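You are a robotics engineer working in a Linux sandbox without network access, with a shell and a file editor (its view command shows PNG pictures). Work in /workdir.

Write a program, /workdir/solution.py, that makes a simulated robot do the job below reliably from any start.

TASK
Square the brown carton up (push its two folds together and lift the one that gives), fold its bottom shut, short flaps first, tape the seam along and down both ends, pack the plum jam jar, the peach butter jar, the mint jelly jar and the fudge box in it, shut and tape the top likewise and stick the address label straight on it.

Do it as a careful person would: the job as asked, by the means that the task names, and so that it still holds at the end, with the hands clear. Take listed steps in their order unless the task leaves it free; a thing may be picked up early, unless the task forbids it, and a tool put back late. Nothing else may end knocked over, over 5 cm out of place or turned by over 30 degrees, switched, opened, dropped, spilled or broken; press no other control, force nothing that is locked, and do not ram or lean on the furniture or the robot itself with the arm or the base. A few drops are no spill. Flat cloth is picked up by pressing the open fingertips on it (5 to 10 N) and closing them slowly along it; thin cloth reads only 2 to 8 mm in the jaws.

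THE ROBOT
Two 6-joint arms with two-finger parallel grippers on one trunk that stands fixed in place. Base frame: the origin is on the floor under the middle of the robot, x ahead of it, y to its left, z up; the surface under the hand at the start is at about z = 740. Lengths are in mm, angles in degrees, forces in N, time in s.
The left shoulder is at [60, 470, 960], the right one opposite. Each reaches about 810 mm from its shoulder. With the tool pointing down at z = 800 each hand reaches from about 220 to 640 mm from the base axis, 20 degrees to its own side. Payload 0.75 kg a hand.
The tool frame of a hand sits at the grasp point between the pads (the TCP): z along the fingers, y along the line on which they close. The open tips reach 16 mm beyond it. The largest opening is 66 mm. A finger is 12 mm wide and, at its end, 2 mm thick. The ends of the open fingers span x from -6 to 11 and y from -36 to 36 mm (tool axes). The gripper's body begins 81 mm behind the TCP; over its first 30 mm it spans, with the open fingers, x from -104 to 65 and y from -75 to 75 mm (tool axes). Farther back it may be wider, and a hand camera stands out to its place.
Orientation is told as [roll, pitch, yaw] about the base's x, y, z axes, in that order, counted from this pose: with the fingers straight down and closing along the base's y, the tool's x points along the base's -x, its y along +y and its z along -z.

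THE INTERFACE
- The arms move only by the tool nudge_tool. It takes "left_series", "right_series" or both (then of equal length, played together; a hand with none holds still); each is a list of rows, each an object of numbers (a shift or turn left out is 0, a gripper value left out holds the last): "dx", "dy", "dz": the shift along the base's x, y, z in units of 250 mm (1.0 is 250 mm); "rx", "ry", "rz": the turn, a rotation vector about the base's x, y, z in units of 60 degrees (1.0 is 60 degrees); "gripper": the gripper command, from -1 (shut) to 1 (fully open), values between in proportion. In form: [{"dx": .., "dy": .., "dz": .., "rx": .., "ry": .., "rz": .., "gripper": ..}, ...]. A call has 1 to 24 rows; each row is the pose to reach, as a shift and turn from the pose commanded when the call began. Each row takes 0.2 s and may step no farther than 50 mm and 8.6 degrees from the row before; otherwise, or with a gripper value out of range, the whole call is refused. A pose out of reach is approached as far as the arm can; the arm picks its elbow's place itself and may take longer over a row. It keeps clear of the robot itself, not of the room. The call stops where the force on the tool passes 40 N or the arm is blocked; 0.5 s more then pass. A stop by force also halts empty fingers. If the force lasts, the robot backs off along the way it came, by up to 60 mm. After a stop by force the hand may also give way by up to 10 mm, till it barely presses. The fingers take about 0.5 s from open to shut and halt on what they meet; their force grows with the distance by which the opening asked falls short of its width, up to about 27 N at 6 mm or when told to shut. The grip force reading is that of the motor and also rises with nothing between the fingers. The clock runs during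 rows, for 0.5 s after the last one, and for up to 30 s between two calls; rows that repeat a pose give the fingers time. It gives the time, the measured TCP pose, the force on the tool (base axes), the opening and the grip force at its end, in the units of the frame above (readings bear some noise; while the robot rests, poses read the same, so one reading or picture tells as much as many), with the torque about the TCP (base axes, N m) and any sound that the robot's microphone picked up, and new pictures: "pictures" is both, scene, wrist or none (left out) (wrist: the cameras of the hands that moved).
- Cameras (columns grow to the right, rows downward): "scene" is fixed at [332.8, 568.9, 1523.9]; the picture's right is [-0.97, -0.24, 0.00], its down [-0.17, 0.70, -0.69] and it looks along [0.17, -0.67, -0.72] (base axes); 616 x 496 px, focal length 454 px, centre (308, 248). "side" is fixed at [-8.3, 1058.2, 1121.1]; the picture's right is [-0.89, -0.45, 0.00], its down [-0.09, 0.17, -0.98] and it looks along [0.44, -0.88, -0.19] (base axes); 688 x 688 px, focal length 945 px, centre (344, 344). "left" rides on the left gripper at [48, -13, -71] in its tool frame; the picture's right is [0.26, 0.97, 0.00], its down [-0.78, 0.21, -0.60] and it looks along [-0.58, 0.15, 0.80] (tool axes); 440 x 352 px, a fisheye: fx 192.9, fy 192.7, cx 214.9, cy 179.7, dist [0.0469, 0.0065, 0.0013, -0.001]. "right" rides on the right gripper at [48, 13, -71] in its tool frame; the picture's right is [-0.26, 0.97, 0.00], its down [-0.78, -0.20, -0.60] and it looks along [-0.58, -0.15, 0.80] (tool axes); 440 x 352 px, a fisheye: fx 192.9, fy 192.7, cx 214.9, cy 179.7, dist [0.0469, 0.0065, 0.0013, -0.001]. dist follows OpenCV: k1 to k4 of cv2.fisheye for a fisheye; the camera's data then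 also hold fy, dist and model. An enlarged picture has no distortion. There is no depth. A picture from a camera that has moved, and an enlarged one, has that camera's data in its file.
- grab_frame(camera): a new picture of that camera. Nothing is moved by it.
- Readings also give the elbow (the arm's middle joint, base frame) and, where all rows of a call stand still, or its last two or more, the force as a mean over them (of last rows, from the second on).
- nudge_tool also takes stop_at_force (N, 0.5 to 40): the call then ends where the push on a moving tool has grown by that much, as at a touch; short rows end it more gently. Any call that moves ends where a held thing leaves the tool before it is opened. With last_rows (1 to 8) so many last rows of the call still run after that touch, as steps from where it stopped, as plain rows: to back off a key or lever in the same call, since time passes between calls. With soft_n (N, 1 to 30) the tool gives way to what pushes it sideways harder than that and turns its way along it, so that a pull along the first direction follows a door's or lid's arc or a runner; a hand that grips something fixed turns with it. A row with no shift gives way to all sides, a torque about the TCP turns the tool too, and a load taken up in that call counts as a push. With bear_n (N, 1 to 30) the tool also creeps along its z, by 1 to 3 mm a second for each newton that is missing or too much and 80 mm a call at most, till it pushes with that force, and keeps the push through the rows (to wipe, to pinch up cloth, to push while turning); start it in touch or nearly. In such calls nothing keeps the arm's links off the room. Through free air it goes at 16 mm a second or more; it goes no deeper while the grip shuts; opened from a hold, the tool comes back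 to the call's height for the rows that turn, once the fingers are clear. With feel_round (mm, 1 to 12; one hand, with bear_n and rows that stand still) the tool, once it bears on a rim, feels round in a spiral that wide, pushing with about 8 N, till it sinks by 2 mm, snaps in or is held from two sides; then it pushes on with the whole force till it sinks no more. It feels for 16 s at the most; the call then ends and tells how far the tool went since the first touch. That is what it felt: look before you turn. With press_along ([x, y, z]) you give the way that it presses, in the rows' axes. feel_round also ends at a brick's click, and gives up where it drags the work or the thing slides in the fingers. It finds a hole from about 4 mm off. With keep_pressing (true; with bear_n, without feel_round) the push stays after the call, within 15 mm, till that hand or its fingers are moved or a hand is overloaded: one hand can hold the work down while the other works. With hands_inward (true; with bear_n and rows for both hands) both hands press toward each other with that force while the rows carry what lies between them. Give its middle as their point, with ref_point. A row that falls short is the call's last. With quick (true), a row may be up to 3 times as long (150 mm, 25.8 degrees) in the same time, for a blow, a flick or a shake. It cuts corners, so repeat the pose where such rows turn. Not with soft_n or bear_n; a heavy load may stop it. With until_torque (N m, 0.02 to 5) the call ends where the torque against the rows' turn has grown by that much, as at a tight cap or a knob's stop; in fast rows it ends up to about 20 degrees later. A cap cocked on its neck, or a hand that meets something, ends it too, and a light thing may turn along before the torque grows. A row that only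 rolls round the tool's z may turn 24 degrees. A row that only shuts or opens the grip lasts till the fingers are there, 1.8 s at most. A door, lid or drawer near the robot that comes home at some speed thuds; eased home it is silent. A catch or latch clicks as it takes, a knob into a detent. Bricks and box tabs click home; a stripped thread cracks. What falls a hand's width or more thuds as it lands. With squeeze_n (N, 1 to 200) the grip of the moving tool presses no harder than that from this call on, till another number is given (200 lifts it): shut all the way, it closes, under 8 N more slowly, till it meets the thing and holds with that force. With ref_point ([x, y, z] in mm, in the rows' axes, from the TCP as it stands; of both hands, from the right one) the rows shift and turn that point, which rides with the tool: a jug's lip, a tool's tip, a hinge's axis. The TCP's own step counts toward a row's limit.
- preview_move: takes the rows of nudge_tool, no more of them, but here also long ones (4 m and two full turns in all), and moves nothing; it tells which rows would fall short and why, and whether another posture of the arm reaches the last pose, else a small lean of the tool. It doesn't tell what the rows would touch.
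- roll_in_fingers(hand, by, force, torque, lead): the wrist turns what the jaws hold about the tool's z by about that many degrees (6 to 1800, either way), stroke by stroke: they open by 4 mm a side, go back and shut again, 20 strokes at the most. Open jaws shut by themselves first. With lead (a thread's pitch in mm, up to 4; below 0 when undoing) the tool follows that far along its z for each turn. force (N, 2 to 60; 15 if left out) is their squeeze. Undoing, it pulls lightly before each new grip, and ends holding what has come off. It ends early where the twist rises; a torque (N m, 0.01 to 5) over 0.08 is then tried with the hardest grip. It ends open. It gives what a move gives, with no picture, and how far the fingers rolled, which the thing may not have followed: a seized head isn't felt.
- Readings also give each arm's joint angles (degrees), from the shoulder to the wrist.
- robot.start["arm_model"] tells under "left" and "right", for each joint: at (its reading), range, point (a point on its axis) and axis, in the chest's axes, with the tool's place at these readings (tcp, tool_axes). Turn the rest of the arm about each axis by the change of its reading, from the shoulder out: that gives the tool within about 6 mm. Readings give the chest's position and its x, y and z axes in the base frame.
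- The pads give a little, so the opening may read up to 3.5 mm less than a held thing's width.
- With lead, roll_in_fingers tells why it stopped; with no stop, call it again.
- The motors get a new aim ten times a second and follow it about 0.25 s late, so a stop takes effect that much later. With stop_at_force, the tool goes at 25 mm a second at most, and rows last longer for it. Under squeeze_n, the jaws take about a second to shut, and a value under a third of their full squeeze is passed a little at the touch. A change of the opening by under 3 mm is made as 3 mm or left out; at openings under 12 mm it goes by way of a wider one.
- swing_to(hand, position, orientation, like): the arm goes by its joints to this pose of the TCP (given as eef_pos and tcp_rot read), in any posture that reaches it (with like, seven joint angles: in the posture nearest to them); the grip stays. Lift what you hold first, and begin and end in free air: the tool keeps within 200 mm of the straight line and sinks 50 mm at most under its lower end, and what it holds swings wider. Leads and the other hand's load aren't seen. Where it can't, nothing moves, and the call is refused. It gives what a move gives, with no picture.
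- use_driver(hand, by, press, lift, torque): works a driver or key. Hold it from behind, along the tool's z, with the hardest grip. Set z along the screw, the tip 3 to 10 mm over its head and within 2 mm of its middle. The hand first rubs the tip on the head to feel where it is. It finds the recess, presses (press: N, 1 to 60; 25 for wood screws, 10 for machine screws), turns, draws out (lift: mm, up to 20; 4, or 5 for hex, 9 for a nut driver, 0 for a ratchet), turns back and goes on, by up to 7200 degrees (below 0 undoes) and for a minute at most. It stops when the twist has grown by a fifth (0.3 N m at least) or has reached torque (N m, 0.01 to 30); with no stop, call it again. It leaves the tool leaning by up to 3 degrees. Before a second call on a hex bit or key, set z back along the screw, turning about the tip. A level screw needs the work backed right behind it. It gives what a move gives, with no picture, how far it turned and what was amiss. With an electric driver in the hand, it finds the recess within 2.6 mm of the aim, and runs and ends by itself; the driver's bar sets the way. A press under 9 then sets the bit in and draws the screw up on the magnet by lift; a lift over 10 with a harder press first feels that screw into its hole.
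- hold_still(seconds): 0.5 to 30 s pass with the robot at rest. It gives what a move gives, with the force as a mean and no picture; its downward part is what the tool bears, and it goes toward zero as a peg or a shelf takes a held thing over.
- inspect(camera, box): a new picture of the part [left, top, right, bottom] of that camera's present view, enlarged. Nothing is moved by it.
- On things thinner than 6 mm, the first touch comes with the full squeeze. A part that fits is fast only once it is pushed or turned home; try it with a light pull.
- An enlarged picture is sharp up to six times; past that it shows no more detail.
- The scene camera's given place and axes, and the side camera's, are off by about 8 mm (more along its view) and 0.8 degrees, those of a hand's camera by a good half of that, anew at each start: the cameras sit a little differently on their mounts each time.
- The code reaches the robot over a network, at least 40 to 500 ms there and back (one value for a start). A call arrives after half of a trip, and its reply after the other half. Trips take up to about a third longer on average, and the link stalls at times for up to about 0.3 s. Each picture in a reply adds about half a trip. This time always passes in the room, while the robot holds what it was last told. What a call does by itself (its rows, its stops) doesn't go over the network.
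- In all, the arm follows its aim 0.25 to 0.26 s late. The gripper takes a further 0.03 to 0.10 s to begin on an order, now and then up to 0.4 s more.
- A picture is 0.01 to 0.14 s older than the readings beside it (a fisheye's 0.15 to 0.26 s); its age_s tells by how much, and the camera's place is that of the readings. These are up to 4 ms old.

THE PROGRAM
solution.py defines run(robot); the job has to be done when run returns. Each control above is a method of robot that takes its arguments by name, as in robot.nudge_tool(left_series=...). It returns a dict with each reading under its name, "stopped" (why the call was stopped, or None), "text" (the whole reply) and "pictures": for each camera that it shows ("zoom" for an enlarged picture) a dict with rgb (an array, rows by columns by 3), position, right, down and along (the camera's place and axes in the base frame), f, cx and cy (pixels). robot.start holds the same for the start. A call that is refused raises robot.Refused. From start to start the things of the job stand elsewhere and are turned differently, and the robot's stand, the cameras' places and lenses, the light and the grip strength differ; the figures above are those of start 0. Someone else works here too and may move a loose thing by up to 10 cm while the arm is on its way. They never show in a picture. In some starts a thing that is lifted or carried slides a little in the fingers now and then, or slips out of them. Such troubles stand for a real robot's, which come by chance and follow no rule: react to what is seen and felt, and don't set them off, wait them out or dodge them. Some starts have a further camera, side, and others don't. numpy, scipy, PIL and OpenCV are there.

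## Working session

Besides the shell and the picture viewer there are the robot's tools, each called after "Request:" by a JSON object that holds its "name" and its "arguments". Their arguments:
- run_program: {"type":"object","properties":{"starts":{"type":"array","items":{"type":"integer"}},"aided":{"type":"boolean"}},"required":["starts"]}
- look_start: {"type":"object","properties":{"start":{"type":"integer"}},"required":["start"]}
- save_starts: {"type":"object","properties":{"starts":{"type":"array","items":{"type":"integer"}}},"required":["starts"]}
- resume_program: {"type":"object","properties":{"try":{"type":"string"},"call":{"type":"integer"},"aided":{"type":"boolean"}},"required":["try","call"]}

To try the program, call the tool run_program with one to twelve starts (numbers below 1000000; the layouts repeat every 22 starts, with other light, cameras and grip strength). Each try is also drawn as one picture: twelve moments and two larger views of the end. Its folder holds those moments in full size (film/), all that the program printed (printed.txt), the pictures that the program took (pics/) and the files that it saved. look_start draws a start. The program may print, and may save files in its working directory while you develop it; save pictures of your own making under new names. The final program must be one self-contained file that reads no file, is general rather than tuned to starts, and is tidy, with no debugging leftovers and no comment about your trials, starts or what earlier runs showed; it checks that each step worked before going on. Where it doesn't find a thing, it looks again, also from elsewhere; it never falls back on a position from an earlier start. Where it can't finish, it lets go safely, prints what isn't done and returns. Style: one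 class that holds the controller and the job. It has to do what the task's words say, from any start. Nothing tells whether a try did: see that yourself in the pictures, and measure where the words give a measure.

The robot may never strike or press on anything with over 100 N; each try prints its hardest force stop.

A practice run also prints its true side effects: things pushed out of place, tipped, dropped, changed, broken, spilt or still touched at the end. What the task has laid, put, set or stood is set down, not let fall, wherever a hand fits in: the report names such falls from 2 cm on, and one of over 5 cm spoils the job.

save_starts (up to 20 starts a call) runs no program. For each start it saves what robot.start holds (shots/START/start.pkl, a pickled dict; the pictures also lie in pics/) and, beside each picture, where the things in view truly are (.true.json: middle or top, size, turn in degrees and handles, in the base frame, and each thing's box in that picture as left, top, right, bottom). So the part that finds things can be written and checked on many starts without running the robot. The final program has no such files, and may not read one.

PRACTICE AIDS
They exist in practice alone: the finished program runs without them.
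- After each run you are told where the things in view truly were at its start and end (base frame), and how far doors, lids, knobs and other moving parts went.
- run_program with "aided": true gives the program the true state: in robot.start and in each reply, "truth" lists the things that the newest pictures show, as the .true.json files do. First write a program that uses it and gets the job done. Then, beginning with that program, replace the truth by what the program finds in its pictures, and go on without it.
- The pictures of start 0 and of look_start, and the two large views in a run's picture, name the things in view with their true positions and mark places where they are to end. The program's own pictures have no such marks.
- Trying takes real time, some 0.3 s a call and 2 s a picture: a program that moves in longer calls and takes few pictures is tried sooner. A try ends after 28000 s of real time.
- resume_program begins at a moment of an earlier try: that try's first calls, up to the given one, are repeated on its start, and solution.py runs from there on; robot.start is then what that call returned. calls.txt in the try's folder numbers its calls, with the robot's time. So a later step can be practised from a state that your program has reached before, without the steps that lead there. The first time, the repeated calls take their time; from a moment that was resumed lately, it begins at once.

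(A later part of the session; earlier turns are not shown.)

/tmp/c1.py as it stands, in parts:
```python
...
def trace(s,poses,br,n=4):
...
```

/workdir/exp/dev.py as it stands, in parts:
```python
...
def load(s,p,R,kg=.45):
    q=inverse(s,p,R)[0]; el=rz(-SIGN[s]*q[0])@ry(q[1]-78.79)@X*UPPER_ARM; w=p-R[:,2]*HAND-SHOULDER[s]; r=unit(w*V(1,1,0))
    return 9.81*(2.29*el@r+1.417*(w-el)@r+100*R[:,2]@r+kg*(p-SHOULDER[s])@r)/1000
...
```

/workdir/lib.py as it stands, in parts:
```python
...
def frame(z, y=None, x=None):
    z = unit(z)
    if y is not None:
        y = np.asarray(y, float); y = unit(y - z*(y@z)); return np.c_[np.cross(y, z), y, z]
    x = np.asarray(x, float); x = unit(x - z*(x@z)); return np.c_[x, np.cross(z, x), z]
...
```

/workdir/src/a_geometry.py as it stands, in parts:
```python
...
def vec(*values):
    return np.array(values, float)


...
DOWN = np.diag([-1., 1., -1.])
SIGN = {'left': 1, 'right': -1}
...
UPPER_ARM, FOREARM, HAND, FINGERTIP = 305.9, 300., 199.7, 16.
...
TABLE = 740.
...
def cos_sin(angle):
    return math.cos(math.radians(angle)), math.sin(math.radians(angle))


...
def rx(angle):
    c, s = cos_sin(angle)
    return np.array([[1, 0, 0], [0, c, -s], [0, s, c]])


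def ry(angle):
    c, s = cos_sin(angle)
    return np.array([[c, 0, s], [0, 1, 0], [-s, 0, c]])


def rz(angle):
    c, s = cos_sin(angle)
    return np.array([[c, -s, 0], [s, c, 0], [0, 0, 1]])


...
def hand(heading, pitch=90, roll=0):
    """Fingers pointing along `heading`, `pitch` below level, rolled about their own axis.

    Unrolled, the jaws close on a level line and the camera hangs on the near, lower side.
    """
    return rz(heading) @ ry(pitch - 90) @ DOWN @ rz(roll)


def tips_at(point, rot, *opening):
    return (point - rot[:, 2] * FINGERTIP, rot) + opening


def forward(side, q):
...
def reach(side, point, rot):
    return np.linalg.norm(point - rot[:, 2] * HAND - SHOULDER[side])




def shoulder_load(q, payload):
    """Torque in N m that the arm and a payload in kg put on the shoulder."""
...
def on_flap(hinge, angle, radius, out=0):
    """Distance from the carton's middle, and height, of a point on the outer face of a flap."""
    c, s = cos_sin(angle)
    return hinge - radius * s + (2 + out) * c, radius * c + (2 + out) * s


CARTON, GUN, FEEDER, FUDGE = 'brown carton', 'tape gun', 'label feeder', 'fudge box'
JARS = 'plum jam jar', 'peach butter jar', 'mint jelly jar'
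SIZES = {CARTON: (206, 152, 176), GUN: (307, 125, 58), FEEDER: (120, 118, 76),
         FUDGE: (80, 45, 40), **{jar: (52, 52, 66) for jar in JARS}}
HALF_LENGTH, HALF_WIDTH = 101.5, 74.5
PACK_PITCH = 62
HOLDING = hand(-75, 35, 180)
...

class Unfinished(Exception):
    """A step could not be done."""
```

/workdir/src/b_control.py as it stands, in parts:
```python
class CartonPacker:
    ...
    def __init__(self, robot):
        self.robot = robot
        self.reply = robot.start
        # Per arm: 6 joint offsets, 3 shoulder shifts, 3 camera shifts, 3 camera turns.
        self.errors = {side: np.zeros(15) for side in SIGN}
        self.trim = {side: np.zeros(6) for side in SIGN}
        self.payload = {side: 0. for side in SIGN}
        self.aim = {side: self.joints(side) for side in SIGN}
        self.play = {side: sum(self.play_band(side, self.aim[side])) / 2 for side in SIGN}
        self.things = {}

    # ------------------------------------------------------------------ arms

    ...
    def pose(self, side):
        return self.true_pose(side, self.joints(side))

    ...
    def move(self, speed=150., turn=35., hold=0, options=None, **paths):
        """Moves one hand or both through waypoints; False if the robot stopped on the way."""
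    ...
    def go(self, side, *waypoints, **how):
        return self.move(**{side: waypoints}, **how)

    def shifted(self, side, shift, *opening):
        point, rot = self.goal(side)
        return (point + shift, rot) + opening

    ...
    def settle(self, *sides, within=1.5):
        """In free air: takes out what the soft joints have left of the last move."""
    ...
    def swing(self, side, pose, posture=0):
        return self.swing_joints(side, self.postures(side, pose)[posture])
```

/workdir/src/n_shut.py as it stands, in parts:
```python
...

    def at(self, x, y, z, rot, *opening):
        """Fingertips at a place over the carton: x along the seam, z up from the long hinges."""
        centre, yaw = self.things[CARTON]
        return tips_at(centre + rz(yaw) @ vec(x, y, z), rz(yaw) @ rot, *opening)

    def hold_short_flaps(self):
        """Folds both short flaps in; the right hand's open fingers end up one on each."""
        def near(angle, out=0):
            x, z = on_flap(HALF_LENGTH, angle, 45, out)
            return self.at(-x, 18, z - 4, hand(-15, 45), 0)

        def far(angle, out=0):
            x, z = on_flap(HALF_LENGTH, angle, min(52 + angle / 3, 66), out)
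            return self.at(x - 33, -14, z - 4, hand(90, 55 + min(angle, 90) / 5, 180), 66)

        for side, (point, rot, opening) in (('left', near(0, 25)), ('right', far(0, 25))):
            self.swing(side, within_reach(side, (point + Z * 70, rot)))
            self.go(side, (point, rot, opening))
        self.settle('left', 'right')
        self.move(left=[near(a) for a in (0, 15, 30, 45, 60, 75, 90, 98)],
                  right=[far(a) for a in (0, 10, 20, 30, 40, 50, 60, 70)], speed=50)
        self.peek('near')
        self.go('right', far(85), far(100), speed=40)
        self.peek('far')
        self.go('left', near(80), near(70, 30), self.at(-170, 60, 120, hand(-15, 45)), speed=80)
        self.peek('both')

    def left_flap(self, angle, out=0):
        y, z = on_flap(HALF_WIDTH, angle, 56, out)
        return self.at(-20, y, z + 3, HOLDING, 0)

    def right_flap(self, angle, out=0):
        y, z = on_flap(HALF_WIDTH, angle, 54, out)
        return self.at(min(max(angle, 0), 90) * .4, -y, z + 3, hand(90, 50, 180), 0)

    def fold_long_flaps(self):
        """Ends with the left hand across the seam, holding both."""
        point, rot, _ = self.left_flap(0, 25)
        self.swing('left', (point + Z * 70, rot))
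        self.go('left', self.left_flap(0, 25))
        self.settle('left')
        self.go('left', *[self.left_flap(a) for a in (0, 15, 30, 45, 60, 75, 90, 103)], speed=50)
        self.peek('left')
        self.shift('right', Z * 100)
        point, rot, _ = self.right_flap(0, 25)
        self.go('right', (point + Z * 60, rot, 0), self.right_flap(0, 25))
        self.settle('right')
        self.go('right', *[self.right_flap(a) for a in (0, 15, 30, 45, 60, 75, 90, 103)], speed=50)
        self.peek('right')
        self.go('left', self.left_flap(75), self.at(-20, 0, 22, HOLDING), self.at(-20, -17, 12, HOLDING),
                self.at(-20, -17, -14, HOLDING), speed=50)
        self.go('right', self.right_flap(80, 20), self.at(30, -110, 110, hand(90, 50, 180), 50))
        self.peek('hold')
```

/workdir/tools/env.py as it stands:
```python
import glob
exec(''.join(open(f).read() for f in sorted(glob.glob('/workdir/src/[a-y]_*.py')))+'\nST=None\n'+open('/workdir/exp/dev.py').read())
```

```bash
cd /workdir && cp -r src old/src_run64 && cat > src/k_open.py <<'E'

    # ------------------------------------------------------------------ opening the carton

    def at(self, x, y, z, rot, *opening):
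        """Fingertips at a place in the carton's frame."""
        centre, yaw = self.things[CARTON]
        return tips_at(centre + rz(yaw) @ vec(x, y, z), rz(yaw) @ rot, *opening)

    def gap(self):
        """The y of the gun's left side and of the feeder's right side."""
        (gun, _), (feeder, yaw) = self.things[GUN], self.things[FEEDER]
        return gun[1] + 65, feeder[1] - np.abs(cos_sin(yaw)).sum() * 60

    def work_place(self):
        """Where the carton stands for taping, and which way its seam runs."""
        y = np.clip(sum(self.gap()) / 2, -25, 45)
        return vec(400, y, 0), -10 - (y + 25) / 7

    def line_up_flat(self):
        """Slides the flat carton, under both hands, to where its folds can be got at."""
        low, high = self.gap()
        target = vec(435, min(max(0, low + 225), high - 225) if high - low > 450
                     else (low + high) / 2, TABLE)
        for _ in range(6):
            centre, yaw = self.find_carton('flat')
            shift = target - centre
            if abs(yaw) < 5 and abs(shift[0]) < 25 and abs(shift[1]) < 9:
                return
            turn = np.clip(-yaw, -58, 58)

            def spot(k, t, z):
                middle = centre + shift * np.clip(t * 2, 0, 1) + Z * z
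                return tips_at(middle + rz(turn * (t - .5)) @ Y * k * 85, hand(-k * 90, 68), 0)

            self.both(lambda k: [spot(k, 0, 130), spot(k, 0, 30)])
            self.settle(*SIGN)
            self.both(lambda k: [spot(k, 0, 1)], speed=40)
            self.both(lambda k: [spot(k, t, 1) for t in (.25, .5, .75, 1)], speed=50)
            self.trace('dragged')
            self.both(lambda k: [spot(k, 1, 18)], speed=15)
            self.both(lambda k: [spot(k, 1, 130)])
        raise Unfinished('the flat carton would not slide into place')

    def square(self):
        """Pushes the folds together, lifts the right one and bends the walls past square."""
        centre, yaw = self.things[CARTON]
        low, high = self.gap()
        slide = np.clip(centre[1] + 72 - min(max(0, low + 125), high - 235), 70, 145)

        def fold(k, inward, z, lean):
            return self.at(0, k * (HALF_FLAT - inward), z, hand(-k * 90, 90 - lean), 66)

        def raised(k, angle):
            c, s = cos_sin(angle)
            press = 8 if angle < 40 else 3
            if k > 0:
                return fold(k, press + slide * (1 - c), 4, 15 + angle * .4)
            return fold(k, press + (145 - slide) * (1 - c), 6 + 140 * s, 20)

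        def bent(k, angle):
            c, s = cos_sin(angle)
            if k > 0:
                return fold(k, 3 + slide + 200 * (1 - c), 4 + 200 * s, 51 + angle * .3)
            return fold(k, 148 - slide - min(angle, 10) / 2, 146, 20 + angle * .15)

        self.both(lambda k: [fold(k, 0, 130, 10), fold(k, -17, 15, 10)])
        self.settle(*SIGN, within=1)
        self.both(lambda k: [fold(k, -17, 4, 10)], speed=30)
        self.settle(*SIGN, within=1)
        self.trace('down')
        self.both(lambda k: [fold(k, 5, 4, 15 - 3 * k)], speed=25)
        self.trace('in')
        self.both(lambda k: [fold(k, 7, 24 - 20 * k, 17 - 3 * k)], speed=30)
        for inward in range(16, 41, 6):
            self.both(lambda k: [fold(k, inward, 24 - 20 * k, 18 - 2 * k)], speed=20)
            tips = [self.pose(side)[0] + self.pose(side)[1][:, 2] * FINGERTIP for side in SIGN]
            self.trace(inward, tips[0] - tips[1])
            if (tips[0] - tips[1])[1] < 2 * HALF_FLAT - 22:
                break
        self.both(lambda k: [raised(k, a) for a in (28, 35, 50, 70, 90)], speed=50)
        self.trace('square')
        self.both(lambda k: [bent(k, a) for a in (4, 10, 20, 30, 40, 50)], speed=50)
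        self.trace('bent')
        self.both(lambda k: [bent(k, a) for a in (40, 30, 20, 10, 0)], speed=60)
        self.move(left=[self.shifted('left', vec(0, 25, 10)), self.shifted('left', vec(0, 50, 170))],
                  right=[self.shifted('right', vec(0, -50, 0)), self.shifted('right', vec(0, -70, 70))],
                  speed=80)

    def stand_up(self):
        """Takes the open carton by both short bottom flaps and stands it on its top end."""
        centre, yaw = self.things[CARTON]
        middle = centre + rz(yaw) @ (rx(self.skew) @ Z * HALF_WIDTH + Z * 1.5)
        place = self.work_place()[0]

        def flap(k, t, height, back=0, *opening):
            axes = rz(yaw * (1 - t)) @ ry(90 * t)
            skewed = axes @ rx(self.skew * max(1 - 2 * t, 0))
            rot = skewed @ hand(0, 25)
            point = middle + (place - middle) * min(1.5 * t, 1)
            point = vec(*point[:2], height) + axes @ Y * k * HALF_LENGTH + skewed @ vec(-85, 0, 15)
            return (point - rot[:, 2] * back, rot) + opening

        for side, k in SIGN.items():
            self.swing(side, flap(k, 0, middle[2] + 80, 70))
        self.both(lambda k: [flap(k, 0, middle[2], 60, 50)])
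        self.settle(*SIGN)
        self.both(lambda k: [flap(k, 0, middle[2])], speed=70)
        self.both(lambda k: [flap(k, 0, middle[2], 0, 0)], hold=4)
        self.trace('pinched')
        self.both(lambda k: [flap(k, t, z) for t, z in ((.17, 860), (.45, 888), (.72, 895), (1, 878))],
                  speed=100)
        self.both(lambda k: [flap(k, 1, 858)], speed=40)
        self.trace('stood')
        self.both(lambda k: [flap(k, 1, 861, 0, 40)], hold=3)
        self.both(lambda k: [flap(k, 1, 861, 75)])

    def crease_short_flaps(self):
        """Bends both short bottom flaps right in, so that they spring back only to shut."""
        def straddle(k, out, z, lean, opening):
            return self.at(-k * out, 7, z - 4, rz(90) @ rx(-k * lean) @ DOWN, opening)

        def push(k, angle, radius, lean, opening, off=0):
            out, z = on_flap(HALF_LENGTH, angle, radius, off)
            c, s = cos_sin(lean)
            return straddle(k, out + c * opening / 2, z - s * opening / 2, lean, opening)

        self.both(lambda k: [push(k, 0, 120, 25, 0, 30), push(k, 0, 50, 25, 0, 25)])
        self.settle(*SIGN)
        self.both(lambda k: [push(k, *way) for way in (
            (0, 50, 25, 0), (25, 50, 20, 0), (50, 46, 10, 30), (75, 42, 5, 60), (100, 38, 5, 60),
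            (125, 35, 5, 60))], speed=60)
        for opening in (30, 16, 8):
            self.both(lambda k: [straddle(k, 104 - opening / 2, -25, 5, opening)], speed=30, hold=1)
        self.trace('creased')
        self.both(lambda k: [straddle(k, 85, -22, 5, 60), straddle(k, 85, 50, 10, 60),
                             straddle(k, 100, 110, 15, 60)], speed=60)
E
python3 - <<'P'
import re
s=open('/workdir/src/n_shut.py').read()
a=s.index("    def at(self"); b=s.index("    def hold_short_flaps")
s=s[:a]+s[b:]
s=s.replace('self.peek(','self.trace(')
s+='''
    def shut_bottom(self):
        """Turns the carton by one long flap, folds the other, then that one, and holds both."""
        start, yaw = self.things[CARTON]
        place, heading = self.work_place()
        place[2] = start[2]

        def pinch(angle, back=0, *opening):
            x, y, z = Y * HALF_WIDTH + rx(angle) @ vec(-70 - back, 0, 48)
            return self.at(x, y, z, rx(angle) @ hand(0, 8), *opening)

        point, rot = pinch(0, 70)
        self.swing('left', (point + Z * 40, rot))
        self.go('left', pinch(0, 50, 44))
        self.settle('left')
        self.go('left', pinch(0), speed=60)
        self.grip('left', 0)
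        self.trace('pinched')
        path = []
        for t in np.linspace(0, 1, 7):
            self.things[CARTON] = start + (place - start) * t, yaw + (heading + 4 - yaw) * t
            path.append(pinch(0))
        self.go('left', *path, speed=60, turn=20)
        self.things[CARTON] = place, heading
        self.trace('turned')
        self.fold_right_flap()
        self.go('left', *[pinch(a) for a in (0, 20, 40, 60, 72, 45)], speed=50)
        self.trace('rolled')
        self.go('left', pinch(45, 0, 30), pinch(45, 0), pinch(45, 60), speed=50)
        self.shift('left', vec(0, 40, 60), 0)
        self.swing('left', self.at(-20, 90, 110, HOLDING))
        self.go('left', self.left_flap(40, 15), *[self.left_flap(a) for a in (45, 60, 75)], speed=50)
        self.hold_seam()

    def flip(self):
        """Squeezes the long walls between both hands and turns the carton the right way up."""
        start, yaw = self.things[CARTON]
        place = self.work_place()[0]

        def wall(k, t, z, y=68):
            point = start + (place - start) * t
            pitch = 12 + (33 if t < .5 else 23) * abs(cos_sin(180 * t)[0])**3
            heading = yaw + (-10 - yaw) * t
            return tips_at(vec(*point[:2], z) + rz(heading) @ Y * k * y,
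                           hand(heading - k * 90, pitch, 180 + k * 180 * t), 66)

        for side, k in SIGN.items():
            self.swing(side, wall(k, 0, 930, 110))
        self.both(lambda k: [wall(k, 0, 834, 100)])
        self.settle(*SIGN)
        self.both(lambda k: [wall(k, 0, 834)], speed=30)
        self.trace('squeezed')
        grip = np.mean([self.pose(side)[0][2] for side in SIGN]) - wall(1, 0, 0)[0][2]
        self.both(lambda k: [wall(k, 0, 920)], speed=60)
        self.both(lambda k: [wall(k, t, 920) for t in np.linspace(0, 1, 13)])
        height = wall(1, 1, TABLE + start[2] + 3 - grip)[0][2]
        self.both(lambda k: [wall(k, 1, TABLE + start[2] + 28 - grip)], speed=60)
        self.move(**{side: [self.shifted(side, Z * (height - self.pose(side)[0][2] - 2))]
                     for side in SIGN}, speed=30)
        self.trace('set down')
        self.both(lambda k: [wall(k, 1, 822, 105), wall(k, 1, 980, 150)], speed=100)
        self.things[CARTON] = vec(*place[:2], 840), -10
'''
a=s.index("        self.shift('right', Z * 100)"); b=s.index("    def shut_bottom")
s=s[:a]+'''        self.shift('right', Z * 100)
        self.fold_right_flap()
        self.go('left', self.left_flap(75), speed=50)
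        self.hold_seam()

    def fold_right_flap(self):
        point, rot, _ = self.right_flap(0, 25)
        self.swing('right', (point + Z * 60, rot))
        self.go('right', self.right_flap(0, 25))
        self.settle('right')
        self.go('right', *[self.right_flap(a) for a in (0, 15, 30, 45, 60, 75, 90, 103)], speed=50)
        self.trace('right')

    def hold_seam(self):
        """The left hand goes from its flap across the seam and holds both; the right lets go."""
        self.go('left', self.at(-20, 0, 22, HOLDING), self.at(-20, -17, 12, HOLDING),
                self.at(-20, -17, -14, HOLDING), speed=50)
        self.go('right', self.right_flap(80, 20), self.at(30, -110, 110, hand(90, 50, 180), 50))
        self.trace('hold')

'''+s[b:]
open('/workdir/src/n_shut.py','w').write(s)
s=open('/workdir/src/b_control.py').read()
s=s.replace('''    def shifted(self''','''    def both(self, path, **how):
        """Moves both hands; `path` gives the waypoints for 1 (left) and -1 (right)."""
        return self.move(**{side: path(k) for side, k in SIGN.items()}, **how)

    def shifted(self''')
s=s.replace("        self.things = {}\n","        self.things = {}\n        self.skew = 0.\n")
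open('/workdir/src/b_control.py','w').write(s)
s=open('/workdir/src/a_geometry.py').read()
s=s.replace("HALF_LENGTH, HALF_WIDTH = 101.5, 74.5","HALF_LENGTH, HALF_WIDTH, HALF_FLAT = 101.5, 74.5, 174.")
s=s.replace("SHOULDER[side])\n\n\n\n\ndef","SHOULDER[side])\n\n\ndef")
s=s.replace("CARTON, GUN, FEEDER, FUDGE = 'brown carton', 'tape gun', 'label feeder', 'fudge box'","CARTON, GUN, FEEDER, FUDGE = 'brown carton', 'tape gun', 'label feeder', 'fudge box'\nLABEL = 'address label'")
s=s.replace('''

class Unfinished''','''# Joint angles from which a hand's camera sees the table, with every joint well exercised.
TOUR = np.array([
    (50, -15, 125, -45, 40, -115), (75, 25, 75, -65, 100, -120), (45, 15, 70, -15, 45, -160),
    (25, -15, 130, 60, 20, -160), (50, -25, 140, -45, 20, -40), (60, -20, 155, -130, 55, -15),
    (60, 25, 65, -30, 90, -15), (35, 0, 80, -10, 80, 35), (55, 35, 35, -15, 100, 50),
    (25, 35, 40, 50, 95, 40), (-5, 20, 60, 30, 110, -20), (-35, -35, 150, 85, 80, 40),
    (0, -15, 105, 0, 70, 0)], float)


class Unfinished''')
open('/workdir/src/a_geometry.py','w').write(s)
P
python3 - <<'P'
exec(open('/workdir/tools/env.py').read())
import pickle
d=pickle.load(open('/workdir/data/tour2.pkl','rb'))['truth']
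for n in ('brown carton','brown carton left wall','brown carton back wall','brown carton right wall','brown carton front top flap','brown carton back top flap','brown carton left top flap','brown carton right top flap'): print(d.get(n))
for q in TOUR: print(forward('left',q)[0], forward('left',q)[1][:,2])
P
```

```text
{'name': 'brown carton', 'centre': [465.0, 82.0, 742.0], 'size': [200.0, 96.0, 4.0], 'yaw': -90.0, 'tilt': 0, 'foot_top_z': [740.0, 743.0]}
{'name': 'brown carton left wall', 'centre': [465.0, 110.0, 748.0], 'moves': 'turns', 'axis': [-1.0, 0.0, 0.0], 'pivot': [465.0, 38.0, 749.0], 'now': 2.0, 'shut_open': [90.0, 0.0]}
{'name': 'brown carton back wall', 'centre': [465.0, -62.0, 751.0], 'moves': 'turns', 'axis': [-1.0, 0.0, 0.0], 'pivot': [465.0, -162.0, 749.0], 'now': 178.0, 'shut_open': [90.0, 0.0]}
{'name': 'brown carton right wall', 'centre': [465.0, -90.0, 744.0], 'moves': 'turns', 'axis': [-1.0, 0.0, 0.0], 'pivot': [465.0, -18.0, 743.0], 'now': 2.0, 'shut_open': [90.0, 0.0]}
{'name': 'brown carton front top flap', 'centre': [550.0, 82.0, 742.0], 'handles': [[579.0, 82.0, 742.0]], 'moves': 'turns', 'axis': [0.0, -1.0, 0.0], 'pivot': [513.0, 82.0, 742.0], 'now': 0.0, 'shut_open': [90.0, 0.0]}
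{'name': 'brown carton back top flap', 'centre': [550.0, -62.0, 751.0], 'handles': [[579.0, -62.0, 751.0]], 'moves': 'turns', 'axis': [0.0, 1.0, 0.0], 'pivot': [513.0, -62.0, 751.0], 'now': 0.0, 'shut_open': [90.0, 0.0]}
{'name': 'brown carton left top flap', 'centre': [546.0, 110.0, 748.0], 'handles': [[575.0, 110.0, 748.0]], 'moves': 'turns', 'axis': [0.0, 1.0, -0.03], 'pivot': [509.0, 110.0, 748.0], 'now': 0.0, 'shut_open': [90.0, 0.0]}
{'name': 'brown carton right top flap', 'centre': [546.0, -90.0, 744.0], 'handles': [[575.0, -90.0, 744.0]], 'moves': 'turns', 'axis': [0.0, -1.0, 0.03], 'pivot': [509.0, -90.0, 744.0], 'now': -0.0, 'shut_open': [90.0, 0.0]}
[ 370.2  241.5 1025. ] [ 0.7 -0.1 -0.7]
[ 342.8  103.1 1078.9] [ 0.8  0.5 -0.4]
[ 500.6   81.1 1137. ] [ 0.7 -0.4 -0.6]
[ 404.2  244.3 1028.2] [ 0.6 -0.6 -0.6]
[ 321.1  234.  1007.2] [ 0.7 -0.4 -0.6]
[ 328.9  254.9 1043.5] [ 0.9 -0.4 -0. ]
[ 386.8  103.6 1033.9] [ 0.4  0.2 -0.9]
[ 425.8  255.5 1127.4] [ 0.4 -0.1 -0.9]
[ 408.6   60.9 1083.9] [ 0.3  0.  -1. ]
[ 473.1  109.2 1121.3] [-0.2 -0.7 -0.6]
[ 481.5  412.7 1101.8] [-0.2 -0.5 -0.9]
[ 313.8  408.6 1082.9] [ 0.7 -0.7 -0.2]
[ 408.1  470.  1077.6] [ 0.3  0.  -0.9]
```

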